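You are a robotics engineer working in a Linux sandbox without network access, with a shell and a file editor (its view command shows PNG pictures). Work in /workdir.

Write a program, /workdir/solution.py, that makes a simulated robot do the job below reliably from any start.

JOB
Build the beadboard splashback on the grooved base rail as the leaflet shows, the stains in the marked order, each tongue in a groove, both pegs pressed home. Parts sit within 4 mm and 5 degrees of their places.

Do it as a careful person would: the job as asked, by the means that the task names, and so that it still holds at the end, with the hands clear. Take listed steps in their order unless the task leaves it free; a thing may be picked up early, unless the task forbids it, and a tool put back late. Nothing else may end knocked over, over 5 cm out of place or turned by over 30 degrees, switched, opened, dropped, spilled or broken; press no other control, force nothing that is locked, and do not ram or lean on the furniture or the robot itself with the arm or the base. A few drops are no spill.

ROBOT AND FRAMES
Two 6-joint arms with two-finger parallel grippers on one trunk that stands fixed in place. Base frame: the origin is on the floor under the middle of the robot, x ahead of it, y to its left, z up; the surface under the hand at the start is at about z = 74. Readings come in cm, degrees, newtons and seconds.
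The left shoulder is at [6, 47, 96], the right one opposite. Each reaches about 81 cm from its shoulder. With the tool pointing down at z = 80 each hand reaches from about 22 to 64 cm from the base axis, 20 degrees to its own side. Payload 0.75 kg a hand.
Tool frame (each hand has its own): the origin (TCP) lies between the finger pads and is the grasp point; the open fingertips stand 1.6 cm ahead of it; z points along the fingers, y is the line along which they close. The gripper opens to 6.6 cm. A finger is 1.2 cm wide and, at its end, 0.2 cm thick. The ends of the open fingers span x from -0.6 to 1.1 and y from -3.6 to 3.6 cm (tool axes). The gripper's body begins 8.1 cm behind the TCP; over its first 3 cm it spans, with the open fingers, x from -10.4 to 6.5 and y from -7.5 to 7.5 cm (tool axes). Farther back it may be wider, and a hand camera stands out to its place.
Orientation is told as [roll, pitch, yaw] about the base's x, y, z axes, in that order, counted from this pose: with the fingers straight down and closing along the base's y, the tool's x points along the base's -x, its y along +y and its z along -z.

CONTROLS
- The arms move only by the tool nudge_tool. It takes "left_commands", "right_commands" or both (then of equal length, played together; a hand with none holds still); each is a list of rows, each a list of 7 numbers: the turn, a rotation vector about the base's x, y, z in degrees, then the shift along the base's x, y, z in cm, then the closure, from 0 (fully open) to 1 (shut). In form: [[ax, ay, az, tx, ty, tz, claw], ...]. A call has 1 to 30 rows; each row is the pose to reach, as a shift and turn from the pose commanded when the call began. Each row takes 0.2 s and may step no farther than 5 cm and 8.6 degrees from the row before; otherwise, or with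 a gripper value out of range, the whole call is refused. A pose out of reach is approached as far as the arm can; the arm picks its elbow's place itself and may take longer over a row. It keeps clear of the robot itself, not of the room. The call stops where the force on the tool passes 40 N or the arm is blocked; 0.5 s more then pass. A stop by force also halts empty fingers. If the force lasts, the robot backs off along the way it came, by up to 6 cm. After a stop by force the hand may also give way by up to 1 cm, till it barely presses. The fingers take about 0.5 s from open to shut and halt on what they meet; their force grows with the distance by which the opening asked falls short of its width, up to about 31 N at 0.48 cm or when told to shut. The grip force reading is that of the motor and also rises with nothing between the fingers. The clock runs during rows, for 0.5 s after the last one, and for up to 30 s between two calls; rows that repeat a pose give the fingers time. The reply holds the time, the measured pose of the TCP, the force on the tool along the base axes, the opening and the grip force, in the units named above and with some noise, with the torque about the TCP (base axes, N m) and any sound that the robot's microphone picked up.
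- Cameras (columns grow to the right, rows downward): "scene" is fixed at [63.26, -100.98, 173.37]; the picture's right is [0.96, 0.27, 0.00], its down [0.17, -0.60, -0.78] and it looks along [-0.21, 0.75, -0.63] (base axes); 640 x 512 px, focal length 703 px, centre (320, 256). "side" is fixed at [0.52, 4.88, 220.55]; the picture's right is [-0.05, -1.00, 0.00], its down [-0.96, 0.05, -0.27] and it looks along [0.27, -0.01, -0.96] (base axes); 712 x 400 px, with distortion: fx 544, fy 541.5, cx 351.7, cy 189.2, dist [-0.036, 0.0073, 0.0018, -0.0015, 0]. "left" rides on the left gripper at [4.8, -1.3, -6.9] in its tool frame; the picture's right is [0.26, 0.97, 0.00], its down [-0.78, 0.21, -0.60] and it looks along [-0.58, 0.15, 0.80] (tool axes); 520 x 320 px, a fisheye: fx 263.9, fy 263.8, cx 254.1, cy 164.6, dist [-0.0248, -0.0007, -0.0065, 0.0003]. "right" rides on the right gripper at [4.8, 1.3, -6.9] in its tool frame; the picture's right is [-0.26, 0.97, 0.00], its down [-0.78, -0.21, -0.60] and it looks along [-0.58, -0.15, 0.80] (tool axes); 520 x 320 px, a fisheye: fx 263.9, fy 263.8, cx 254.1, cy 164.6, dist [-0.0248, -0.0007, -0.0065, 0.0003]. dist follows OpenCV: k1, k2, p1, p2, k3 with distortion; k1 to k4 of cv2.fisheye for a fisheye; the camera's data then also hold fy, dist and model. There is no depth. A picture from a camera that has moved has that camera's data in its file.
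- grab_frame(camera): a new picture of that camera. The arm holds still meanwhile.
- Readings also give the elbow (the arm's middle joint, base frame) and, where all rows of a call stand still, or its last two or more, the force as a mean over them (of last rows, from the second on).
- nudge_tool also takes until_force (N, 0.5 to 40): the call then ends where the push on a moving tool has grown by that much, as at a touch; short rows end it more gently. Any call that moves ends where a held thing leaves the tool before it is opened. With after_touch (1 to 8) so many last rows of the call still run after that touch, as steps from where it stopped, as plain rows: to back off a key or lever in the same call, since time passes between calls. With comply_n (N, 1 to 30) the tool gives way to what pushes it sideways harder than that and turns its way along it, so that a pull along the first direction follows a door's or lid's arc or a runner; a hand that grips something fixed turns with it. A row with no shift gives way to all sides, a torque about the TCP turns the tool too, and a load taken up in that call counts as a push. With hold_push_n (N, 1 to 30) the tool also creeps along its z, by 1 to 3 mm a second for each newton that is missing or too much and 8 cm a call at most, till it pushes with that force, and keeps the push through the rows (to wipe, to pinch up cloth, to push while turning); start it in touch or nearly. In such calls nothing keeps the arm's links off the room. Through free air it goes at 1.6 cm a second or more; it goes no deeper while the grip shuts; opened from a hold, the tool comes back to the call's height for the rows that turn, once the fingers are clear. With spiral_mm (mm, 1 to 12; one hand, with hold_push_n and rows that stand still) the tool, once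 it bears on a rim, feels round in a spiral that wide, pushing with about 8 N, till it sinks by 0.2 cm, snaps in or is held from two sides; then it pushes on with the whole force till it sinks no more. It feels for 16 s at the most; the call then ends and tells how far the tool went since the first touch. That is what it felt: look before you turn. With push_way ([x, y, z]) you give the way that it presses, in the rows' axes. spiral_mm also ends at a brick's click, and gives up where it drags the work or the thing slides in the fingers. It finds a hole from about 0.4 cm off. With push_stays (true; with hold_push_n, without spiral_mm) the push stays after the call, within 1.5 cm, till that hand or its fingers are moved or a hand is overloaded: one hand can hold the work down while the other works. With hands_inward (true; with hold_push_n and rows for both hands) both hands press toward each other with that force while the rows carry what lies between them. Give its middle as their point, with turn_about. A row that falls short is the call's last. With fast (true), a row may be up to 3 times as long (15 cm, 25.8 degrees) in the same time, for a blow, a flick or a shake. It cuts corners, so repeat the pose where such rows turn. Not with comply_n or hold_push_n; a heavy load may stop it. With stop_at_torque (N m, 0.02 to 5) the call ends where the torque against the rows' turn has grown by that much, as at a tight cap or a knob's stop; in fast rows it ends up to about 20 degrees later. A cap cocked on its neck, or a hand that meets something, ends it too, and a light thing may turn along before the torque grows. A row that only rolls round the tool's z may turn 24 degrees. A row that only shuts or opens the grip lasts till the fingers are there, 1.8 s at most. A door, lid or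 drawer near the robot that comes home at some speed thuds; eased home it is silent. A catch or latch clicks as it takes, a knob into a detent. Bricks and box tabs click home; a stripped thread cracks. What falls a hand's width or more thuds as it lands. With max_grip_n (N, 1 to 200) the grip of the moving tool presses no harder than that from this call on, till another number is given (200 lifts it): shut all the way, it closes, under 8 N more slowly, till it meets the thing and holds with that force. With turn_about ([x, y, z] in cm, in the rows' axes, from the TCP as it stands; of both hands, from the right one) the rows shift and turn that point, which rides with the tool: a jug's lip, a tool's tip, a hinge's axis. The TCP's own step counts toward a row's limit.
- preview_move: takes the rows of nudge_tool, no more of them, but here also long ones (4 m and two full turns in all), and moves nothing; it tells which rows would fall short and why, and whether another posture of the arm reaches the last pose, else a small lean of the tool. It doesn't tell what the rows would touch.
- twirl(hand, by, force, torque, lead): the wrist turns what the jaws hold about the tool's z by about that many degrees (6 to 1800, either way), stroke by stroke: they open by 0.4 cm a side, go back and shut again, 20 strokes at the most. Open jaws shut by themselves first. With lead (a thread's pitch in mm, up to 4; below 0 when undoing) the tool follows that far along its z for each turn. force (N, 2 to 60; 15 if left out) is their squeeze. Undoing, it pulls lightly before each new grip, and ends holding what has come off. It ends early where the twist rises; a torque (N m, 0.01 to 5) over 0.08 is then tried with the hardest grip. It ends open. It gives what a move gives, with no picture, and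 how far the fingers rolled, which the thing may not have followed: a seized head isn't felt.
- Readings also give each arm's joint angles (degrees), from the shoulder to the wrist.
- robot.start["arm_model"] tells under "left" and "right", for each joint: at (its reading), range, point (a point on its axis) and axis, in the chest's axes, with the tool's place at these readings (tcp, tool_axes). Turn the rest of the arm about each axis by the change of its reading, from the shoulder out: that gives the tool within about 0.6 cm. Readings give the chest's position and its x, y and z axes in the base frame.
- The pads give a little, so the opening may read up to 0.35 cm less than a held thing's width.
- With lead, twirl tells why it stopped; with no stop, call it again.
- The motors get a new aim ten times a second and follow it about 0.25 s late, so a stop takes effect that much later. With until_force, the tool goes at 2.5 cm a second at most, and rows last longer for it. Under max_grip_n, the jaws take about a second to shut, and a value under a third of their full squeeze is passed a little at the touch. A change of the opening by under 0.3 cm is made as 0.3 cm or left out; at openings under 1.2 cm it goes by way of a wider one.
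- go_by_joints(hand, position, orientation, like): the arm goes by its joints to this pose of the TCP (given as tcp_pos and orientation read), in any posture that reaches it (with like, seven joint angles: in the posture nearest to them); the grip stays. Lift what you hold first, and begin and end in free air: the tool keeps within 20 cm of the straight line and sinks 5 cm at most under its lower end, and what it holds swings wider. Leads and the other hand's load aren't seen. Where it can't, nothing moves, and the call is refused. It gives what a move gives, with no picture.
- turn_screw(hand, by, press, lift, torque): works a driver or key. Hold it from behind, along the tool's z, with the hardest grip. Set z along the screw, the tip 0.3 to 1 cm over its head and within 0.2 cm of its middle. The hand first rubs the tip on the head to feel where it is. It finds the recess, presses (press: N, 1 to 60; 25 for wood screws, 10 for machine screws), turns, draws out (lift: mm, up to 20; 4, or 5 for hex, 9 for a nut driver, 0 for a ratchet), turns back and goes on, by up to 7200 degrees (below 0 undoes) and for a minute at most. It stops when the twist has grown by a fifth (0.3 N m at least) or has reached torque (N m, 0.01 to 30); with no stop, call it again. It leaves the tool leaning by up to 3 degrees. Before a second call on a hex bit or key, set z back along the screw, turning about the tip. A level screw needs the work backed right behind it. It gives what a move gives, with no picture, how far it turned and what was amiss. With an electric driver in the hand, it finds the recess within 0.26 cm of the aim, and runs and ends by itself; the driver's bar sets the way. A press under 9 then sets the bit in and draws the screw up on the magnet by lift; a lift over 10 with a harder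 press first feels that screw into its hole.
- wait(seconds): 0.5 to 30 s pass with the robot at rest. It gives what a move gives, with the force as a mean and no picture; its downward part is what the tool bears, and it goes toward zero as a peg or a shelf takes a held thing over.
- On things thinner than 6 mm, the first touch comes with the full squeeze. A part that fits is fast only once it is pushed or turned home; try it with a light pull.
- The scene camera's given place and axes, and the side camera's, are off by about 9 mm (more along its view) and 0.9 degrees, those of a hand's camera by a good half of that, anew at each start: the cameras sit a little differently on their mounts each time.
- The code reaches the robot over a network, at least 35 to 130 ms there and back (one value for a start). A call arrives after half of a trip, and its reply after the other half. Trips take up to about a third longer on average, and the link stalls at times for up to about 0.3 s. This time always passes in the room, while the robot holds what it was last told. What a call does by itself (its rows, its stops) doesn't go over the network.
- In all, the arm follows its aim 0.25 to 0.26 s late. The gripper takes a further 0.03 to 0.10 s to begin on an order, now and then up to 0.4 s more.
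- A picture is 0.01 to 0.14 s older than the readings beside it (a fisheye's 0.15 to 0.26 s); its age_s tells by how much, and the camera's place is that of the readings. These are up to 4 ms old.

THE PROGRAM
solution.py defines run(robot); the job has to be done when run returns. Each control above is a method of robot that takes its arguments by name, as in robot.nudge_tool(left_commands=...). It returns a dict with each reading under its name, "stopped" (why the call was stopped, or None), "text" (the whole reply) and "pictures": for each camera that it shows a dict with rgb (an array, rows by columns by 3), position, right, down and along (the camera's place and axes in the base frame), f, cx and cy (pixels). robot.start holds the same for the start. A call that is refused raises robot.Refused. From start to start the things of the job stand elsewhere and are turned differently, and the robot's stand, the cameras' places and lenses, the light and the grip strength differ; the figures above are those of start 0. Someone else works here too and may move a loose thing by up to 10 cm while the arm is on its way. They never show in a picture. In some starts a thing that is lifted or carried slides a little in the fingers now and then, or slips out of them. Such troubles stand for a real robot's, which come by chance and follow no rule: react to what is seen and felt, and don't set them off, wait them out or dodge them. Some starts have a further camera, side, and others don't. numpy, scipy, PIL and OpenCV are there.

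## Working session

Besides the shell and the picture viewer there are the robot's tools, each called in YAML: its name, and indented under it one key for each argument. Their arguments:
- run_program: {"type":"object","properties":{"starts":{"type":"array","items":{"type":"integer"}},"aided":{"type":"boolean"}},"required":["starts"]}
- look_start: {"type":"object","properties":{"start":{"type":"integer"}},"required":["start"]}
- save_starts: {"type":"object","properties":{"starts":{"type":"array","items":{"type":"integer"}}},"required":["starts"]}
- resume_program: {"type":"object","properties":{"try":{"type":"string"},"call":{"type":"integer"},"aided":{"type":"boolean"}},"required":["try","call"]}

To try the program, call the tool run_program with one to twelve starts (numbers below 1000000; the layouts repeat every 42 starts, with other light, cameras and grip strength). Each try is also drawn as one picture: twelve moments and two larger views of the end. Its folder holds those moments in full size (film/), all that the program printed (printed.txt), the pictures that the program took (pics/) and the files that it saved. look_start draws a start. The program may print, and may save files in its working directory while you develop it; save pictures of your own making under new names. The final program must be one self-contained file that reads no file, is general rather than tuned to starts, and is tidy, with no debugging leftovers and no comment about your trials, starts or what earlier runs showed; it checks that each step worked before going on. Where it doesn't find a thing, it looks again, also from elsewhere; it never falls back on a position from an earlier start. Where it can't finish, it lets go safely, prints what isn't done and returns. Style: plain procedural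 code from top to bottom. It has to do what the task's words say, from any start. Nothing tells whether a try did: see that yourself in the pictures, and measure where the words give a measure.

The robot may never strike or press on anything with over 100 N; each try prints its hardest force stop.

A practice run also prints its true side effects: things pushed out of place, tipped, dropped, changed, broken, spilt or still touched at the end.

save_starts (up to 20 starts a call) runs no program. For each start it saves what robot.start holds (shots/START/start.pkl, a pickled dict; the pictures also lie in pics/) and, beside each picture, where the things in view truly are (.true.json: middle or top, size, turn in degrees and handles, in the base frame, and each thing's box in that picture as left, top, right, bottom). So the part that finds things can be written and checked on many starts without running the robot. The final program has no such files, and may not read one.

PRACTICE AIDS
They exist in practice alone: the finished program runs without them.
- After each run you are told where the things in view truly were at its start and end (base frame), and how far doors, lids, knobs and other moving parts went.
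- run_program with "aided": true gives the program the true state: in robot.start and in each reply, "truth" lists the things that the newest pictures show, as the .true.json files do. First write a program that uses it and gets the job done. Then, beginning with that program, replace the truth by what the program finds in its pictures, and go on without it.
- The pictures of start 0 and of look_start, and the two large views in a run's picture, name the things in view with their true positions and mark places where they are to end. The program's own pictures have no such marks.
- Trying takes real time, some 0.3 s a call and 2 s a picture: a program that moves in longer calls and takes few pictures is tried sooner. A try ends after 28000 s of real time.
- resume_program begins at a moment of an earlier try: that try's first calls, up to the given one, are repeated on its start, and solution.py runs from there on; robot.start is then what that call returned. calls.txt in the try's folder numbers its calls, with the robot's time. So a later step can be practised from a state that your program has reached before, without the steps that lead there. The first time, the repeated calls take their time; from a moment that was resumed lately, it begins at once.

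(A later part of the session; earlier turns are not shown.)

```bash
cd /workdir; cat src/p6_motion.py src/p7_look.py
```

```text
# ---------------------------------------------------------------- room to move

FINGER_TAPER = np.array([(-7.5, -3, 3, 2.8), (-5.5, -2.7, 2.7, 2.6), (-2.5, -1.6, 1.7, 2.0), (1.6, -0.6, 0.9, 0.25)])
AMPLE = 3.0


def hand_balls(arm, opening):
    """Balls (x, y, z, radius) in the tool's frame that cover the hand."""
    balls = [(4.8, -1.3 * arm.side, -6.9, 2.2), (0, 0, -12, 4.4), (0, 0, -16, 4.4), (0, 0, -20, 4.4)]
    for z in (1.6, 0.7, -0.3, -1.4, -2.5, -4, -5.5, -7):
        low, high, thick = (np.interp(z, FINGER_TAPER[:, 0], FINGER_TAPER[:, k]) for k in (1, 2, 3))
        balls += [(x, side * (opening / 2 + y), z, 0) for x in np.linspace(low, high, 2 if z > -2 else 3)
                  for y in (0, thick) for side in (-1, 1)]
    return np.r_[balls, grid([-1.6, 1.6], np.linspace(-6.2, 6.2, 6), [-9.2], [2]),
                 grid([-8.8, -6.8, -4.6], [-0.9, 0.9], [-11.4, -9.1], [2.1])]


def hand_shape(arm, opening):
    half, camera = opening / 2, -1.3 * arm.side
    return Record(boxes=np.array([(-1.4, 1.5, -half - 1.4, half + 1.4, -1, 1.6),
                                  (-2.7, 2.7, -half - 2.6, half + 2.6, -7.5, -1), (-3, 3, -7.5, 7.5, -11, -7.5),
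                                  (-3.6, 3.6, -3.6, 3.6, -23, -8), (-10.4, -3, -2.3, 2.3, -13, -7.5),
                                  (3, 6.5, camera - 1.6, camera + 1.6, -9, -5.3)]).reshape(-1, 3, 2).transpose(0, 2, 1))


def body_of(arm):
    """The hand, forearm and upper arm as things."""
    frames = true_links(arm, arm.joints)
    limb = Record(boxes=np.array([[(-4, -4, -3), (4.5, 4, 33)]]))
    return [Record(T=frames[6], shape=hand_shape(arm, arm.width)), Record(T=frames[2], shape=limb),
            Record(T=frames[1] @ spin(1, arm.crank), shape=limb)]


def other(arm):
    return state.arms[arm is state.arms[0]]


def room(points, radii, things):
    """For each set of balls (sets by balls by 3), their least distance from the things, up to AMPLE."""
    least = np.full(len(points), AMPLE)
    for thing in things:
        boxes = thing.shape.boxes
        low, high = boxes[:, 0].min(0), boxes[:, 1].max(0)
        extent = abs(thing.T[:3, :3]) @ (high - low) / 2 + AMPLE
        sets, balls = np.nonzero((abs(points - apply(thing.T, (low + high) / 2)) < extent + radii[:, None]).all(2))
        local = apply(inv(thing.T), points[sets, balls])[:, None]
        beyond = np.maximum(boxes[:, 0] - local, local - boxes[:, 1])
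        distance = norm(np.maximum(beyond, 0), axis=2) + np.minimum(beyond.max(2), 0)
        np.minimum.at(least, sets, distance.min(1) - radii[balls])
    return least


def clearance(arm, path, opening, things, carried=()):
    """The least distance of the arm, and of points that it carries, from the things and the table, pose by pose."""
    frames = true_links(arm, path)
    hand, fore = hand_balls(arm, opening), grid([0], [0], np.arange(2, 29, 4), [4.2])
    hand = np.r_[hand, np.c_[np.reshape(carried, (-1, 3)), np.zeros(len(carried))]]
    points = np.concatenate([apply(frames[6], hand[:, :3]), apply(frames[2], fore[:, :3])], 1)
    radii = np.r_[hand[:, 3], fore[:, 3]]
    return np.minimum(room(points, radii, things), (points[..., 2] - radii).min(1) - TABLE + 0.2)


def obstacles(*but):
    return [thing for thing in state.things if not any(thing is exempt for exempt in but)]


def free_way(arm, path):
    """Clearance along a path for the arm as it is now, with what it holds, from everything else."""
    carried = apply(arm.grip, arm.held.shape.skin) if arm.held else ()
    return clearance(arm, path, arm.width, obstacles(arm.held) + body_of(other(arm)), carried)


def joint_line(corners):
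    return np.concatenate([np.linspace(a, b, 2 + int(abs(b - a) @ [60, 55, 45, 25, 30, 12] / 2))[:-1]
                           for a, b in zip(corners, corners[1:])] + [corners[-1:]])


def find_route(arm, goal):
    """A short path of joint readings to goal that keeps clear of everything, or None."""
    random = np.random.default_rng(1)
    start = arm.joints
    ends = free_way(arm, np.array([start, goal]))
    routes = [np.array([start, goal])]
    for size in np.geomspace(0.15, 1.2, 400):
        vias = start + np.sort(random.uniform(-0.1, 1.1, (2, 1)), 0) * (goal - start)
        vias += size * (random.normal(size=(2, 6)) * [0.3, 0.25, 0.3, 0.4, 0.4, 0.4] + [0, -0.4, 0.1, 0, 0, 0])
        routes.append(np.r_[[start], np.clip(vias, JOINT_LOW + 0.05, JOINT_HIGH - 0.05), [goal]])
    for corners in sorted(routes, key=lambda c: norm(np.diff(c, axis=0) * [3, 3, 2, 1, 1, 1], axis=1).sum()):
        path = joint_line(corners)
        steps = np.arange(len(path))
        need = np.minimum(2.2, np.minimum(ends[0] + 0.25 * steps, ends[1] + 0.25 * steps[::-1]) - 0.3)
        if (free_way(arm, path[::3]) >= need[::3]).all() and (free_way(arm, path) >= need).all():
            return path
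    return None


# ---------------------------------------------------------------- moving

class Setback(Exception):
    """Raised when a step has not gone as planned and has to be begun anew."""


def take_in(reply):
    """Notes a reply's readings, and moves what is held along with the hands."""
    for arm in state.arms:
        take_reading(arm, reply)
        if arm.held:
            arm.held.T = tool_pose(arm) @ arm.grip


def send(arms, paths, touching=False, **options):
    """One call that takes the arms through joint readings, a row each."""
    commands = {}
    for arm, path in zip(arms, paths):
        if not np.isfinite(path).all():
            raise Setback("a pose is out of reach")
        origin, rows = links(arm, arm.command)[-1], []
        for before, u in zip(np.r_[[arm.aim], path], path):
            arm.slack = np.clip(arm.slack + (u - before) / (0.1 * DEG), -1, 1)
            arm.command = u + lag(arm, u, arm.slack)
            move = gap(links(arm, arm.command)[-1], origin)
            rows.append([*(move[3:] / DEG).tolist(), *move[:3].tolist(), 1 - arm.opening / OPENING])
        arm.aim = path[-1]
        commands[arm.name + "_commands"] = rows
    reply = state.robot.nudge_tool(**commands, **options)
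    take_in(reply)
    for arm in arms:
        if reply["stopped"] or options:
            arm.slack = np.zeros(6)
            arm.aim, arm.command = arm.joints, arm.joints + lag(arm, arm.joints, arm.slack)
        elif not touching:
            arm.command += 0.5 * (arm.joints - arm.aim)
    for arm in arms:
        if arm.held and arm.opening == 0 and arm.width < 0.25:
            raise Setback(f"the {arm.held.kind} slipped out of the fingers")
    return reply


def glide(arms, paths, pace=3.5, touching=False):
    """Takes the arms along paths of joint readings, easing in and out, at most pace cm a row."""
    paths = [np.r_[[arm.aim], path] for arm, path in zip(arms, paths)]
    if not np.isfinite(paths).all():
        raise Setback("a pose is out of reach")
    steps = []
    for arm, path in zip(arms, paths):
        tools = links(arm, path)[-1]
        moves = np.array([gap(B, A) for A, B in zip(tools, tools[1:])])
        steps += [norm(moves[:, :3], axis=1) / pace, norm(moves[:, 3:], axis=1) / (1.9 * DEG * pace),
                  abs(np.diff(path, axis=0)).max(1) / (2.5 * DEG * pace)]
    progress = np.r_[0, np.cumsum(np.max(steps, 0) + 1e-6)]
    calls = int(np.ceil(progress[-1] / 22))
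    for call in range(calls):
        share = np.linspace(0, 1, 2 + int(1.3 * progress[-1] / calls))[1:]
        marks = (call + 0.5 * share + 0.25 * (1 - np.cos(np.pi * share))) * progress[-1] / calls
        reply = send(arms, [np.stack([np.interp(marks, progress, u) for u in path.T], 1) for path in paths], touching)
        if reply["stopped"] and not touching:
            raise Setback("the arm was stopped: " + reply["stopped"])
    return reply


def travel(arm, goal):
    """Takes the arm through free air to these joint readings."""
    path = find_route(arm, goal)
    if path is None and not other(arm).held:
        rest(other(arm))
        path = find_route(arm, goal)
    if path is None:
        raise Setback(f"the {arm.name} arm finds no free way")
    glide([arm], [path[1:]])


def rest(arm):
    """Takes the arm up and aside."""
    goal = np.array([-8 * arm.side, -5, 85, 0, 85, 0]) * DEG
    if abs(arm.joints - goal).max() > 3 * DEG:
        path = find_route(arm, goal)
        if path is None:
            raise Setback(f"the {arm.name} arm finds no free way")
        glide([arm], [path[1:]])


def aimed_pose(arm):
    return true_links(arm, arm.aim)[-1]


def straight(arms, goals, pace=1.0, touching=False):
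    """Moves the tools along straight lines to their goals."""
    count = max(len(between(aimed_pose(arm), goal)) for arm, goal in zip(arms, goals))
    lines = [np.array([nudged(aimed_pose(arm), f * gap(goal, aimed_pose(arm))) for f in np.linspace(0, 1, count)[1:]])
             for arm, goal in zip(arms, goals)]
    return glide(arms, [solve(arm, line) for arm, line in zip(arms, lines)], pace, touching)


def set_fingers(arms, opening):
    for arm in arms:
        arm.opening = opening
    send(arms, [arm.aim[None] for arm in arms], touching=True)


# ---------------------------------------------------------------- looking

def cover(shot, things, margin):
    """Which pixels these things cover, grown by margin."""
    mask = np.zeros_like(shot.usable)
    for thing in things:
        for low, high in thing.shape.boxes + [[-margin], [margin]]:
            long = np.argmax(high - low)
            cuts = np.linspace(low[long], high[long], 2 + int((high - low)[long] / 5))
            for a, b in zip(cuts, cuts[1:]):
                low[long], high[long] = a, b
                points = apply(inv(shot.T) @ thing.T, grid(*np.linspace(low, high, 3).T))
                points = points[points[:, 2] > 0.3 * norm(points, axis=1)]
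                if len(points) > 2:
                    cv2.fillConvexPoly(mask, cv2.convexHull(project(shot.lens, points).round().astype(np.int32)), 1)
    return mask > 0


def hand_shot(arm, picture):
    shot = make_shot(picture, arm.gains)
    arm.joints = joints_for(arm, shot.T @ inv(arm.mount))
    shot.T = tool_pose(arm) @ camera_mount(arm)
    mask_fingers(arm, shot)
    shot.usable[cover(shot, body_of(other(arm)), 0.3)] = 0
    register(arm, shot)
    if arm.held:
        arm.held.T = tool_pose(arm) @ arm.grip
        shot.T = tool_pose(arm) @ camera_mount(arm)
    return shot


def take_shot(arm):
    """A picture from the hand's camera, with its true pose."""
    time.sleep(0.3)
    return hand_shot(arm, state.robot.grab_frame(camera=arm.name)["pictures"][arm.name])


def frames_along(ways):
    """Poses whose z axes point along these ways."""
    ways = unit(np.asarray(ways, float))
    return spin(2, np.arctan2(ways[..., 1], ways[..., 0])) @ spin(1, np.arccos(ways[..., 2]))


def viewpoint(arm, target, toward, distance, subject=None):
    """Joint readings from which the camera sees target, as nearly as may be from the side that toward points to."""
    random = np.random.default_rng(2)
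    ways = unit(unit(np.array(toward, float)) + random.normal(size=(90, 3)) * np.linspace(0, 0.8, 90)[:, None])
    ranges = distance * np.exp(random.normal(size=90) * np.linspace(0, 0.25, 90))
    rolls = spin(2, np.arange(16) * np.pi / 8) @ inv(frames_along([-0.34, 0.09 * arm.side, 0.94]))
    tools = frames_along(-ways)[:, None] @ rolls
    eyes = target + ranges[:, None] * ways
    tools[..., :3, 3] = eyes[:, None] - tools[..., :3, :3] @ camera_mount(arm)[:3, 3]
    u = solve(arm, tools)
    hidden = first_hit(target, eyes - target, obstacles(subject, state.fixture) + body_of(other(arm))) < 1
    costs = 3 * norm(ways - ways[0], axis=1) + 3 * abs(np.log(ranges / distance)) + 5 * hidden
    costs = (costs[:, None] + strain(u) + 0.25 * np.nan_to_num(norm(u - arm.joints, axis=2))).ravel()
    u = u.reshape(-1, 6)[np.argsort(costs)[:min(300, np.isfinite(costs).sum())]]
    for group in np.array_split(u, 10):
        free = np.nonzero(free_way(arm, group) > 2.5)[0]
        if len(free):
            return group[free[0]]
    raise Setback(f"the {arm.name} camera finds no place to look from")


def look_at(arm, target, toward, distance=22.0, subject=None):
    travel(arm, viewpoint(arm, target, toward, distance, subject))
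    return take_shot(arm)


def spread_about(T, shifts, turns, thing):
    """Covariance of a thing's pose when it shifts and turns by these deviations about the frame T."""
    lever = np.eye(6)
    lever[:3, 3:] = np.cross(np.eye(3), thing.T[:3, 3] - T[:3, 3]).T
    return lever @ spread_of(T, shifts, turns) @ lever.T


def survey():
    """Takes each camera over its half of the table, and learns from that where the hands truly are."""
    shots = []
    for arm in state.arms:
        own = [hand_shot(arm, state.robot.start["pictures"][arm.name])]
        if arm is state.arms[0]:
            rest(other(arm))
        for x, y, toward in ((20, -10, (0, -0.2, 1)), (28, -14, (0.4, -0.4, 1)), (24, 4, (0.2, -0.1, 1)),
                             (8, 6, (0.4, -0.2, 1)), (4, -12, (0.3, 0, 1)), (12, -2, (0.1, -1, 0.8))):
            own.append(look_at(arm, in_panel(-arm.side * x, y)[:3, 3],
                               state.fixture.T[:3, :3] @ np.multiply(toward, (-arm.side, 1, 1)), 32))
        arm.finger_fit = fit_fingers(arm, own)
        calibrate(arm)
        calibrate(arm)
        rest(arm)
        shots += own
    return shots
```

```bash
cd /workdir; cat src/p8_find.py src/p9_plan.py src/pa_handle.py
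```

```text
# ---------------------------------------------------------------- finding things

def place_fixture(T):
    """Enters the rail and the racks, with a board in each slot of the racks, at T."""
    state.things = []
    state.fixture = add_thing("fixture", T, "fixed")
    for x, y in RACK_SLOTS:
        add_thing("board", in_panel(x, y, 8.5), "rack")


def find_fixture(shots):
    """Finds the rail and the racks in the pictures of the fixed cameras."""
    middle = shift(52, 0, TABLE) @ spin(2, -np.pi / 2)
    place_fixture(middle)
    tops = np.concatenate([grid(np.arange(a[0] + 1, b[0], 1.7), np.arange(a[1] + 0.8, b[1], 1.4), [b[2]])
                           for a, b in SHAPES["fixture"].boxes])
    around = grid(np.arange(-46, 46.1, 1.7), np.arange(-25, 9.1, 1.7), [0])
    apart = np.min([np.maximum(a - around, around - b)[:, :2].max(1) for a, b in SHAPES["fixture"].boxes], 0)
    around = around[(apart > 0.8) & (apart < 5)]
    probes = []
    for shot in shots:
        eye = shot.T[:3, 3]
        bare = around[np.isinf(first_hit(eye, apply(middle, around) - eye, state.things))]
        probes.append((shot, cv2.GaussianBlur(shot.wood, (0, 0), 1.5), np.r_[tops, bare],
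                       np.r_[np.full(len(tops), 1 / len(tops)), np.full(len(bare), -1 / len(bare))]))
    best = np.zeros(3)
    for steps in ((np.arange(-20, 21, 2), np.arange(-24, 25, 2), np.arange(-15, 16, 5)),
                  (np.arange(-2, 2.1, 0.5), np.arange(-2, 2.1, 0.5), np.arange(-4, 4.1, 1))):
        guesses = best + grid(*steps)
        poses = middle @ spin(2, guesses[:, 2] * DEG)
        poses[:, :2, 3] += guesses[:, :2]
        scores = np.concatenate([sum(sample(wood, pixels(shot, apply(part, points))) @ signs
                                     for shot, wood, points, signs in probes)
                                 for part in np.array_split(poses, 16)])
        best = guesses[scores.argmax()]
    place_fixture(poses[scores.argmax()])
    fit = fit_outline(shots[:1], state.fixture, state.fixture, spread_of(middle, (0.7, 0.7, 0.001), (0.001, 0.001, 1.5)))
    place_fixture(state.fixture.T)
    return scores.max() / len(shots), fit.share


CELL = 0.2
MAP_X, MAP_Y = np.arange(-54, 54, CELL), np.arange(-28, 42, CELL)
POST_PRINT = [(-1.9, 1.9, -7.85, 5.35), (-1.2, 1.2, -8.85, 8.85)]
FOOTPRINTS = {"leaflet": [(-21, 21, 0, 12)], "cap": [(-26.5, 26.5, -1.8, 1.8)], "tongued post": POST_PRINT,
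              "grooved post": POST_PRINT, "board": [(-2.3, 2.3, -8, 8)],
              "peg": [(-0.8, 0.8, -1.9, -0.7), (-0.35, 0.35, -0.7, 1.8)]}
LYING = spin(0, np.pi / 2)
RESTING = {"leaflet": [spin(0, -36 * DEG)], "cap": [shift(z=1.1)], "peg": [shift(z=0.8) @ LYING],
           "grooved post": [shift(z=1.3) @ LYING],
           "tongued post": [shift(z=1.3) @ LYING @ spin(2, a) @ shift(-0.1) for a in (0, np.pi)],
           "board": [shift(z=0.6) @ LYING @ spin(2, a) for a in (0, np.pi)]}


def table_map(shots):
    """The table from above, just over its top: 1 where all pictures show some unknown thing, 0 where it is bare."""
    points = apply(state.fixture.T, grid(MAP_X, MAP_Y, [0.85]))
    filled = np.full(len(points), 2, np.float32)
    for shot in shots:
        uv = pixels(shot, points)
        seen = sample(shot.usable * ~cover(shot, state.things, 0.15), uv) > 0
        seen &= (points - shot.T[:3, 3]) @ shot.T[:3, 2] > 1
        filled[seen] = np.minimum(filled, sample(shot.solid, uv))[seen]
    return np.where(filled > 1, 0.3, filled).astype(np.float32).reshape(len(MAP_X), len(MAP_Y))


def likely_places(filled, kind, count):
    """The places and turns (with scores) at which the kind's footprint matches the map best."""
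    prints = np.array(FOOTPRINTS[kind], float)
    half = int(np.hypot(abs(prints[:, :2]).max(), abs(prints[:, 2:]).max()) / CELL) + 7
    cells = grid(*2 * [np.arange(-half, half + 1) * CELL], [0])
    best, turns = np.full(filled.shape, -1.0), np.zeros(filled.shape)
    for turn in {"leaflet": np.arange(-45, 46, 3), "cap": np.arange(-90, 90, 2)}.get(kind, np.arange(0, 360, 5)) * DEG:
        x, y, _ = apply(spin(2, -turn), cells).T
        apart = np.min([np.maximum.reduce([x0 - x, x - x1, y0 - y, y - y1]) for x0, x1, y0, y1 in prints], 0)
        inside, ring = apart < -0.05, (apart > 0.15) & (apart < 0.9) & ((y < 8) | (kind != "leaflet"))
        kernel = (inside / inside.sum() - ring / ring.sum()).reshape(2 * half + 1, -1).astype(np.float32)
        scores = cv2.filter2D(filled, -1, kernel, borderType=cv2.BORDER_CONSTANT)
        turns[scores > best], best = turn, np.maximum(best, scores)
    places = []
    for _ in range(count):
        i, j = np.unravel_index(best.argmax(), best.shape)
        places.append((in_panel(MAP_X[i], MAP_Y[j]) @ spin(2, turns[i, j]), best[i, j]))
        best[max(0, i - 12):i + 13, max(0, j - 12):j + 13] = -1
    return [(T, score) for T, score in places if score > 0.35]


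def nearest_shots(shots, thing, count=6):
    """The closest pictures that show most of the thing."""
    points = apply(thing.T, thing.shape.skin)
    return sorted(shots, key=lambda s: norm(s.T[:3, 3] - thing.T[:3, 3]) / (in_view(s, points).mean() ** 2 + 0.01))[:count]


def groove_shade(shots, thing):
    """How much darker the middle of the thing's groove side is than its lips; None if no picture shows that side."""
    edge, lip = thing.shape.boxes[0, 0, 0], 0.7 * thing.shape.boxes[0, 1, 1]
    lines = [apply(thing.T, grid([edge], [y], np.arange(-5, 7, 0.5))) for y in (-lip, 0, lip)]
    shades = []
    for shot in shots:
        eye = shot.T[:3, 3]
        seen = np.all([in_view(shot, line) & (first_hit(eye, line - eye, obstacles(thing)) > 1) for line in lines], 0)
        seen &= unit(eye - lines[1]) @ thing.T[:3, 0] * shot.lens["f"] / norm(eye - lines[1], axis=1) < -3
        low, middle, high = (np.log(sample(shot.features[..., 0], pixels(shot, line)) + 10) for line in lines)
        shades += list((np.minimum(low, high) - middle)[seen])
    return np.mean(shades) if len(shades) > 12 else None


def find_on_table(shots, kind):
    """Enters a thing of this kind that lies on the table, if the pictures show one."""
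    found = []
    for place, score in likely_places(table_map(shots), kind, 2):
        for resting in RESTING[kind]:
            thing = Record(kind=kind, shape=SHAPES[kind], T=place @ resting)
            doubt = spread_of(place, (0.25, 0.25, 0.03), (0.2, 0.2, 4 if kind == "peg" else 1.2))
            fit = fit_outline(nearest_shots(shots, thing), thing, thing, doubt)
            found.append((fit.share + 0.3 * score, fit.share, thing.T))
    merit, share, T = max(found, key=lambda entry: entry[0], default=(0, 0, None))
    return add_thing(kind, T, "table") if share > 0.4 else None


# ---------------------------------------------------------------- choosing grasps

def grasps_at(centre, closing, thickness, tilts, bite, cost=0.0):
    """Grasps that close along the thing's x (0) or y (1); at tilt 0 the fingers point down its z.

    The fingertips go bite cm past centre.
    """
    square = shift(*centre) @ spin(2, (1 - closing) * np.pi / 2) @ spin(1, np.pi)
    return [Record(G=square @ spin(1, tilt * DEG) @ spin(2, flip) @ shift(-0.15, 0, bite - 1.6), closing=closing,
                   thickness=thickness, opening=min(thickness + 2.2, OPENING), cost=cost + 0.1 * abs(np.sin(tilt * DEG)))
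            for tilt in tilts for flip in (0, np.pi)]


def make_grasps():
    fan, sides = np.arange(-90, 91, 15), np.r_[-135:-44:15, 45:136:15]
    board = (grasps_at((-0.2, 0, 6.6), 1, 1.2, fan, 1.4) + grasps_at((-0.2, 0, -6.6), 1, 1.2, fan + 180, 1.4, 0.3)
             + grasps_at((0, 0, 6.9), 0, 4.8, np.arange(-60, 61, 15), 1.1, 1.0))
    for z in (-3, 1.5):
        board += grasps_at((-0.2, 0, z), 1, 1.2, sides, 1.2, 0.3) + grasps_at((0, 0, z), 0, 4.8, sides, 0.4, 1.0)
    grasps = {"board": board}
    for kind, tongue in (("tongued post", 0.4), ("grooved post", 0.0)):
        grasps[kind] = grasps_at((0, 0, 6.6), 1, 2.6, fan, 1.2) + grasps_at((tongue / 2, 0, 6.6), 0, 3.6 + tongue, fan, 1.0, 0.4)
        for z in (-3.5, 0, 3):
            grasps[kind] += (grasps_at((0, 0, z), 1, 2.6, sides, 1.1, 0.1)
                             + grasps_at((tongue / 2, 0, z), 0, 3.6 + tongue, sides, 0.8, 0.3))
    return grasps


GRASPS = make_grasps()
BACK_OFF = np.array([shift(z=-d) for d in (0, 1, 2.5, 4, 6)])
MEETINGS = np.array([pose(turn, at) for turn in Rotation.random(400, random_state=0).as_matrix()
                     for at in ((40, -7, 110), (40, 7, 110), (46, 0, 110))])


def stroke_costs(arm, tools, opening, things, carried=None):
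    """For rows of tool poses (ways by poses): how strained and cramped each way is; infinite if it cannot be gone."""
    u = solve(arm, tools)
    costs = np.where((abs(np.diff(u, axis=1)) < 50 * DEG).all((1, 2)), strain(u).max(1), np.inf)
    for k in np.nonzero(np.isfinite(costs))[0]:
        least = clearance(arm, u[k], opening[k], things, () if carried is None else carried[k]).min()
        costs[k] += 2 * max(0, 1 - least) ** 2 if least > 0.2 else np.inf
    return costs


def handling_costs(arm, thing, grasps, way):
    """What it takes, with each grasp, to close on or let go of the thing at way[0] and to move it along the way."""
    G = np.array([g.G for g in grasps])
    stand_in = Record(T=way[0], shape=thing.shape)
    costs = stroke_costs(arm, (way[0] @ G)[:, None] @ BACK_OFF, [g.opening for g in grasps], obstacles(thing) + [stand_in])
    good = np.nonzero(np.isfinite(costs))[0]
    if len(good):
        costs[good] = np.maximum(costs[good], stroke_costs(arm, way[None] @ G[good, None],
                                                           [grasps[k].thickness for k in good], obstacles(thing)))
    return costs + [g.cost for g in grasps]


def meeting_costs(arm, grasps):
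    """How well the arm reaches each grasp with the thing at each of the places for handing over."""
    tools = MEETINGS[None] @ np.array([g.G for g in grasps])[:, None]
    return strain(joints_for(arm, tools)) + 0.4 * (1 + tools[..., 2, 2]) ** 2


def sharing_costs(giver, grasp, taker, grasps):
    """How close the giver's hand, holding with grasp, comes to the taker's with each of its grasps."""
    balls = hand_balls(taker, 5.5)
    hands = np.array([g.G for g in grasps])[:, None] @ BACK_OFF[::4]
    givers = [Record(T=grasp.G @ back, shape=hand_shape(giver, grasp.opening)) for back in BACK_OFF[::4]]
    least = room(apply(hands, balls[:, :3]).reshape(len(grasps), -1, 3), np.tile(balls[:, 3], 2), givers)
    return np.where(least > 1.0, 2 + 0.5 * (AMPLE - least), np.inf) + [g.cost for g in grasps]


def handover_costs(giver, grasp, reach, plan, level):
    """Costs (the taker's grasps by meeting places) of going on after a handover from this grasp."""
    taker = other(giver)
    onward = plan.onward[level][taker.name]
    good = np.nonzero(np.isfinite(onward))[0]
    costs = np.full((len(onward), len(MEETINGS)), np.inf)
    if len(good) and np.isfinite(reach).any():
        sharing = sharing_costs(giver, grasp, taker, [plan.grasps[k] for k in good])
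        costs[good] = (onward[good] + sharing)[:, None] + plan.reach[taker.name][good] + reach
    return costs


def make_plan(thing, way, fit):
    """For each arm and grasp: the cost of bringing the thing along way (given from its end back) with 0, 1, 2 handovers."""
    grasps = GRASPS[thing.kind]
    return Record(grasps=grasps, way=way, fit=fit, reach={}, onward=[
        {arm.name: handling_costs(arm, thing, grasps, way) + [fit(g) for g in grasps] for arm in state.arms}])


def allow_handover(plan):
    """Extends the plan by one more handover."""
    plan.reach = plan.reach or {arm.name: meeting_costs(arm, plan.grasps) for arm in state.arms}
    level = len(plan.onward) - 1
    plan.onward.append({arm.name: np.minimum(plan.onward[level][arm.name], [
        handover_costs(arm, g, reach, plan, level).min() for g, reach in zip(plan.grasps, plan.reach[arm.name])])
        for arm in state.arms})


def lifting_way(thing):
    return np.array([shift(z=height) @ thing.T for height in (0, 2, 4.5)])


def choose_pick(thing, plan):
    """The arm and the grasp with which to pick the thing up."""
    picks = {arm.name: handling_costs(arm, thing, plan.grasps, lifting_way(thing)) for arm in state.arms}
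    for level in range(3):
        if level == len(plan.onward):
            allow_handover(plan)
        totals = np.array([picks[arm.name] + plan.onward[level][arm.name] for arm in state.arms])
        if totals.min() < (3, 7, np.inf)[level]:
            k, g = np.unravel_index(totals.argmin(), totals.shape)
            return state.arms[k], plan.grasps[g], level, totals.min()
    raise Setback(f"no grasp brings the {thing.kind} to its place")


# ---------------------------------------------------------------- picking up and handing over

def seat_in_fingers(arm, thing, grasp):
    """Notes that the arm holds the thing, squared up and centred by the pads."""
    now = inv(tool_pose(arm)) @ thing.T
    axis = now[:3, grasp.closing] * np.sign(now[1, grasp.closing])
    now = twist(np.r_[0, 0, 0, np.cross(axis, [0, 1, 0])]) @ now
    now[1, 3] = inv(grasp.G)[1, 3]
    arm.held, arm.grip, arm.grasp, thing.where = thing, now, grasp, "hand"
    thing.T = tool_pose(arm) @ arm.grip


def close_on(arm, thing, grasp, doubt):
    """Comes up to the thing, looks at it once more, and grips it."""
    arm.opening = grasp.opening
    travel(arm, solve(arm, thing.T @ grasp.G @ BACK_OFF[-1]))
    before = thing.T
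    fit = fit_outline([take_shot(arm)], thing, thing, doubt)
    if fit.share < 0.3:
        thing.T = before
    straight([arm], [thing.T @ grasp.G], 1.2)
    set_fingers([arm], 0)
    if not -0.5 < arm.width - grasp.thickness < 0.3:
        raise Setback(f"the fingers missed the {thing.kind}")


def let_go(arms, where):
    """Opens the fingers and backs off."""
    thing = arms[0].held
    for arm in arms:
        arm.held = None
    thing.where = where
    set_fingers(arms, arms[0].grasp.opening)
    straight(arms, [aimed_pose(arm) @ BACK_OFF[-1] for arm in arms], 1.5)


def pick_up(arm, thing, grasp):
    flat = thing.where == "table"
    close_on(arm, thing, grasp, spread_of(np.eye(4), (0.3, 0.3, 0.02), (0.1, 0.1, 2) if flat else (0.5, 0.5, 1)))
    seat_in_fingers(arm, thing, grasp)
    straight([arm], [shift(z=4.5) @ aimed_pose(arm)], 1.2)


def measure_grip(arm, shots):
    """Finds from pictures how the thing sits in the fingers."""
    thing = arm.held
    fit = fit_outline(shots, thing, thing, spread_about(tool_pose(arm), (0.3, 0.05, 0.3), (0.5, 2.5, 1), thing))
    if fit.share > 0.4:
        arm.grip = inv(tool_pose(arm)) @ thing.T
    thing.T = tool_pose(arm) @ arm.grip
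    return fit.share > 0.4


def hand_over(giver, plan, level):
    """Passes the thing to the other hand, with a grasp that needs at most level further handovers."""
    thing, taker = giver.held, other(giver)
    holding = Record(G=inv(giver.grip), opening=giver.grasp.opening)
    costs = handover_costs(giver, holding, meeting_costs(giver, [holding])[0], plan, level)
    for best in np.argsort(costs, axis=None)[:min(200, np.isfinite(costs).sum())]:
        g, m = np.unravel_index(best, costs.shape)
        grasp, meeting = plan.grasps[g], MEETINGS[m]
        giving, taking = solve(giver, meeting @ holding.G @ BACK_OFF), solve(taker, meeting @ grasp.G @ BACK_OFF)
        if not np.isfinite(strain(np.r_[giving, taking])).all():
            continue
        posed = Record(**{**vars(giver), "joints": giving[0]})
        if (free_way(giver, giving[:1]).min() > 2 and clearance(giver, giving, OPENING, obstacles(thing)).min() > 2
                and clearance(taker, taking, grasp.opening, obstacles(thing) + body_of(posed)).min() > 0.8):
            break
    else:
        raise Setback(f"the hands find no way to pass the {thing.kind}")
    travel(giver, giving[0])
    measure_grip(giver, [take_shot(giver)])
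    close_on(taker, thing, grasp, spread_about(tool_pose(giver), (0.3, 0.2, 0.3), (0.7, 2, 1), thing))
    giver.held = None
    seat_in_fingers(taker, thing, grasp)
    set_fingers([giver], giver.grasp.opening)
    straight([giver], [aimed_pose(giver) @ BACK_OFF[-1]], 1.5)
    rest(giver)
    return taker


def fetch(thing, plan):
    """Gets the thing into the hand that can bring it to its place."""
    arm, grasp, handovers, _ = choose_pick(thing, plan)
    rest(other(arm))
    pick_up(arm, thing, grasp)
    for level in range(handovers)[::-1]:
        arm = hand_over(arm, plan, level)
    return arm


def carry_to(arm, T):
    travel(arm, solve(arm, T @ inv(arm.grip)))


def move_thing(arms, T, pace=1.0, touching=False):
    return straight(arms, [T @ inv(arm.grip) for arm in arms], pace, touching)
```

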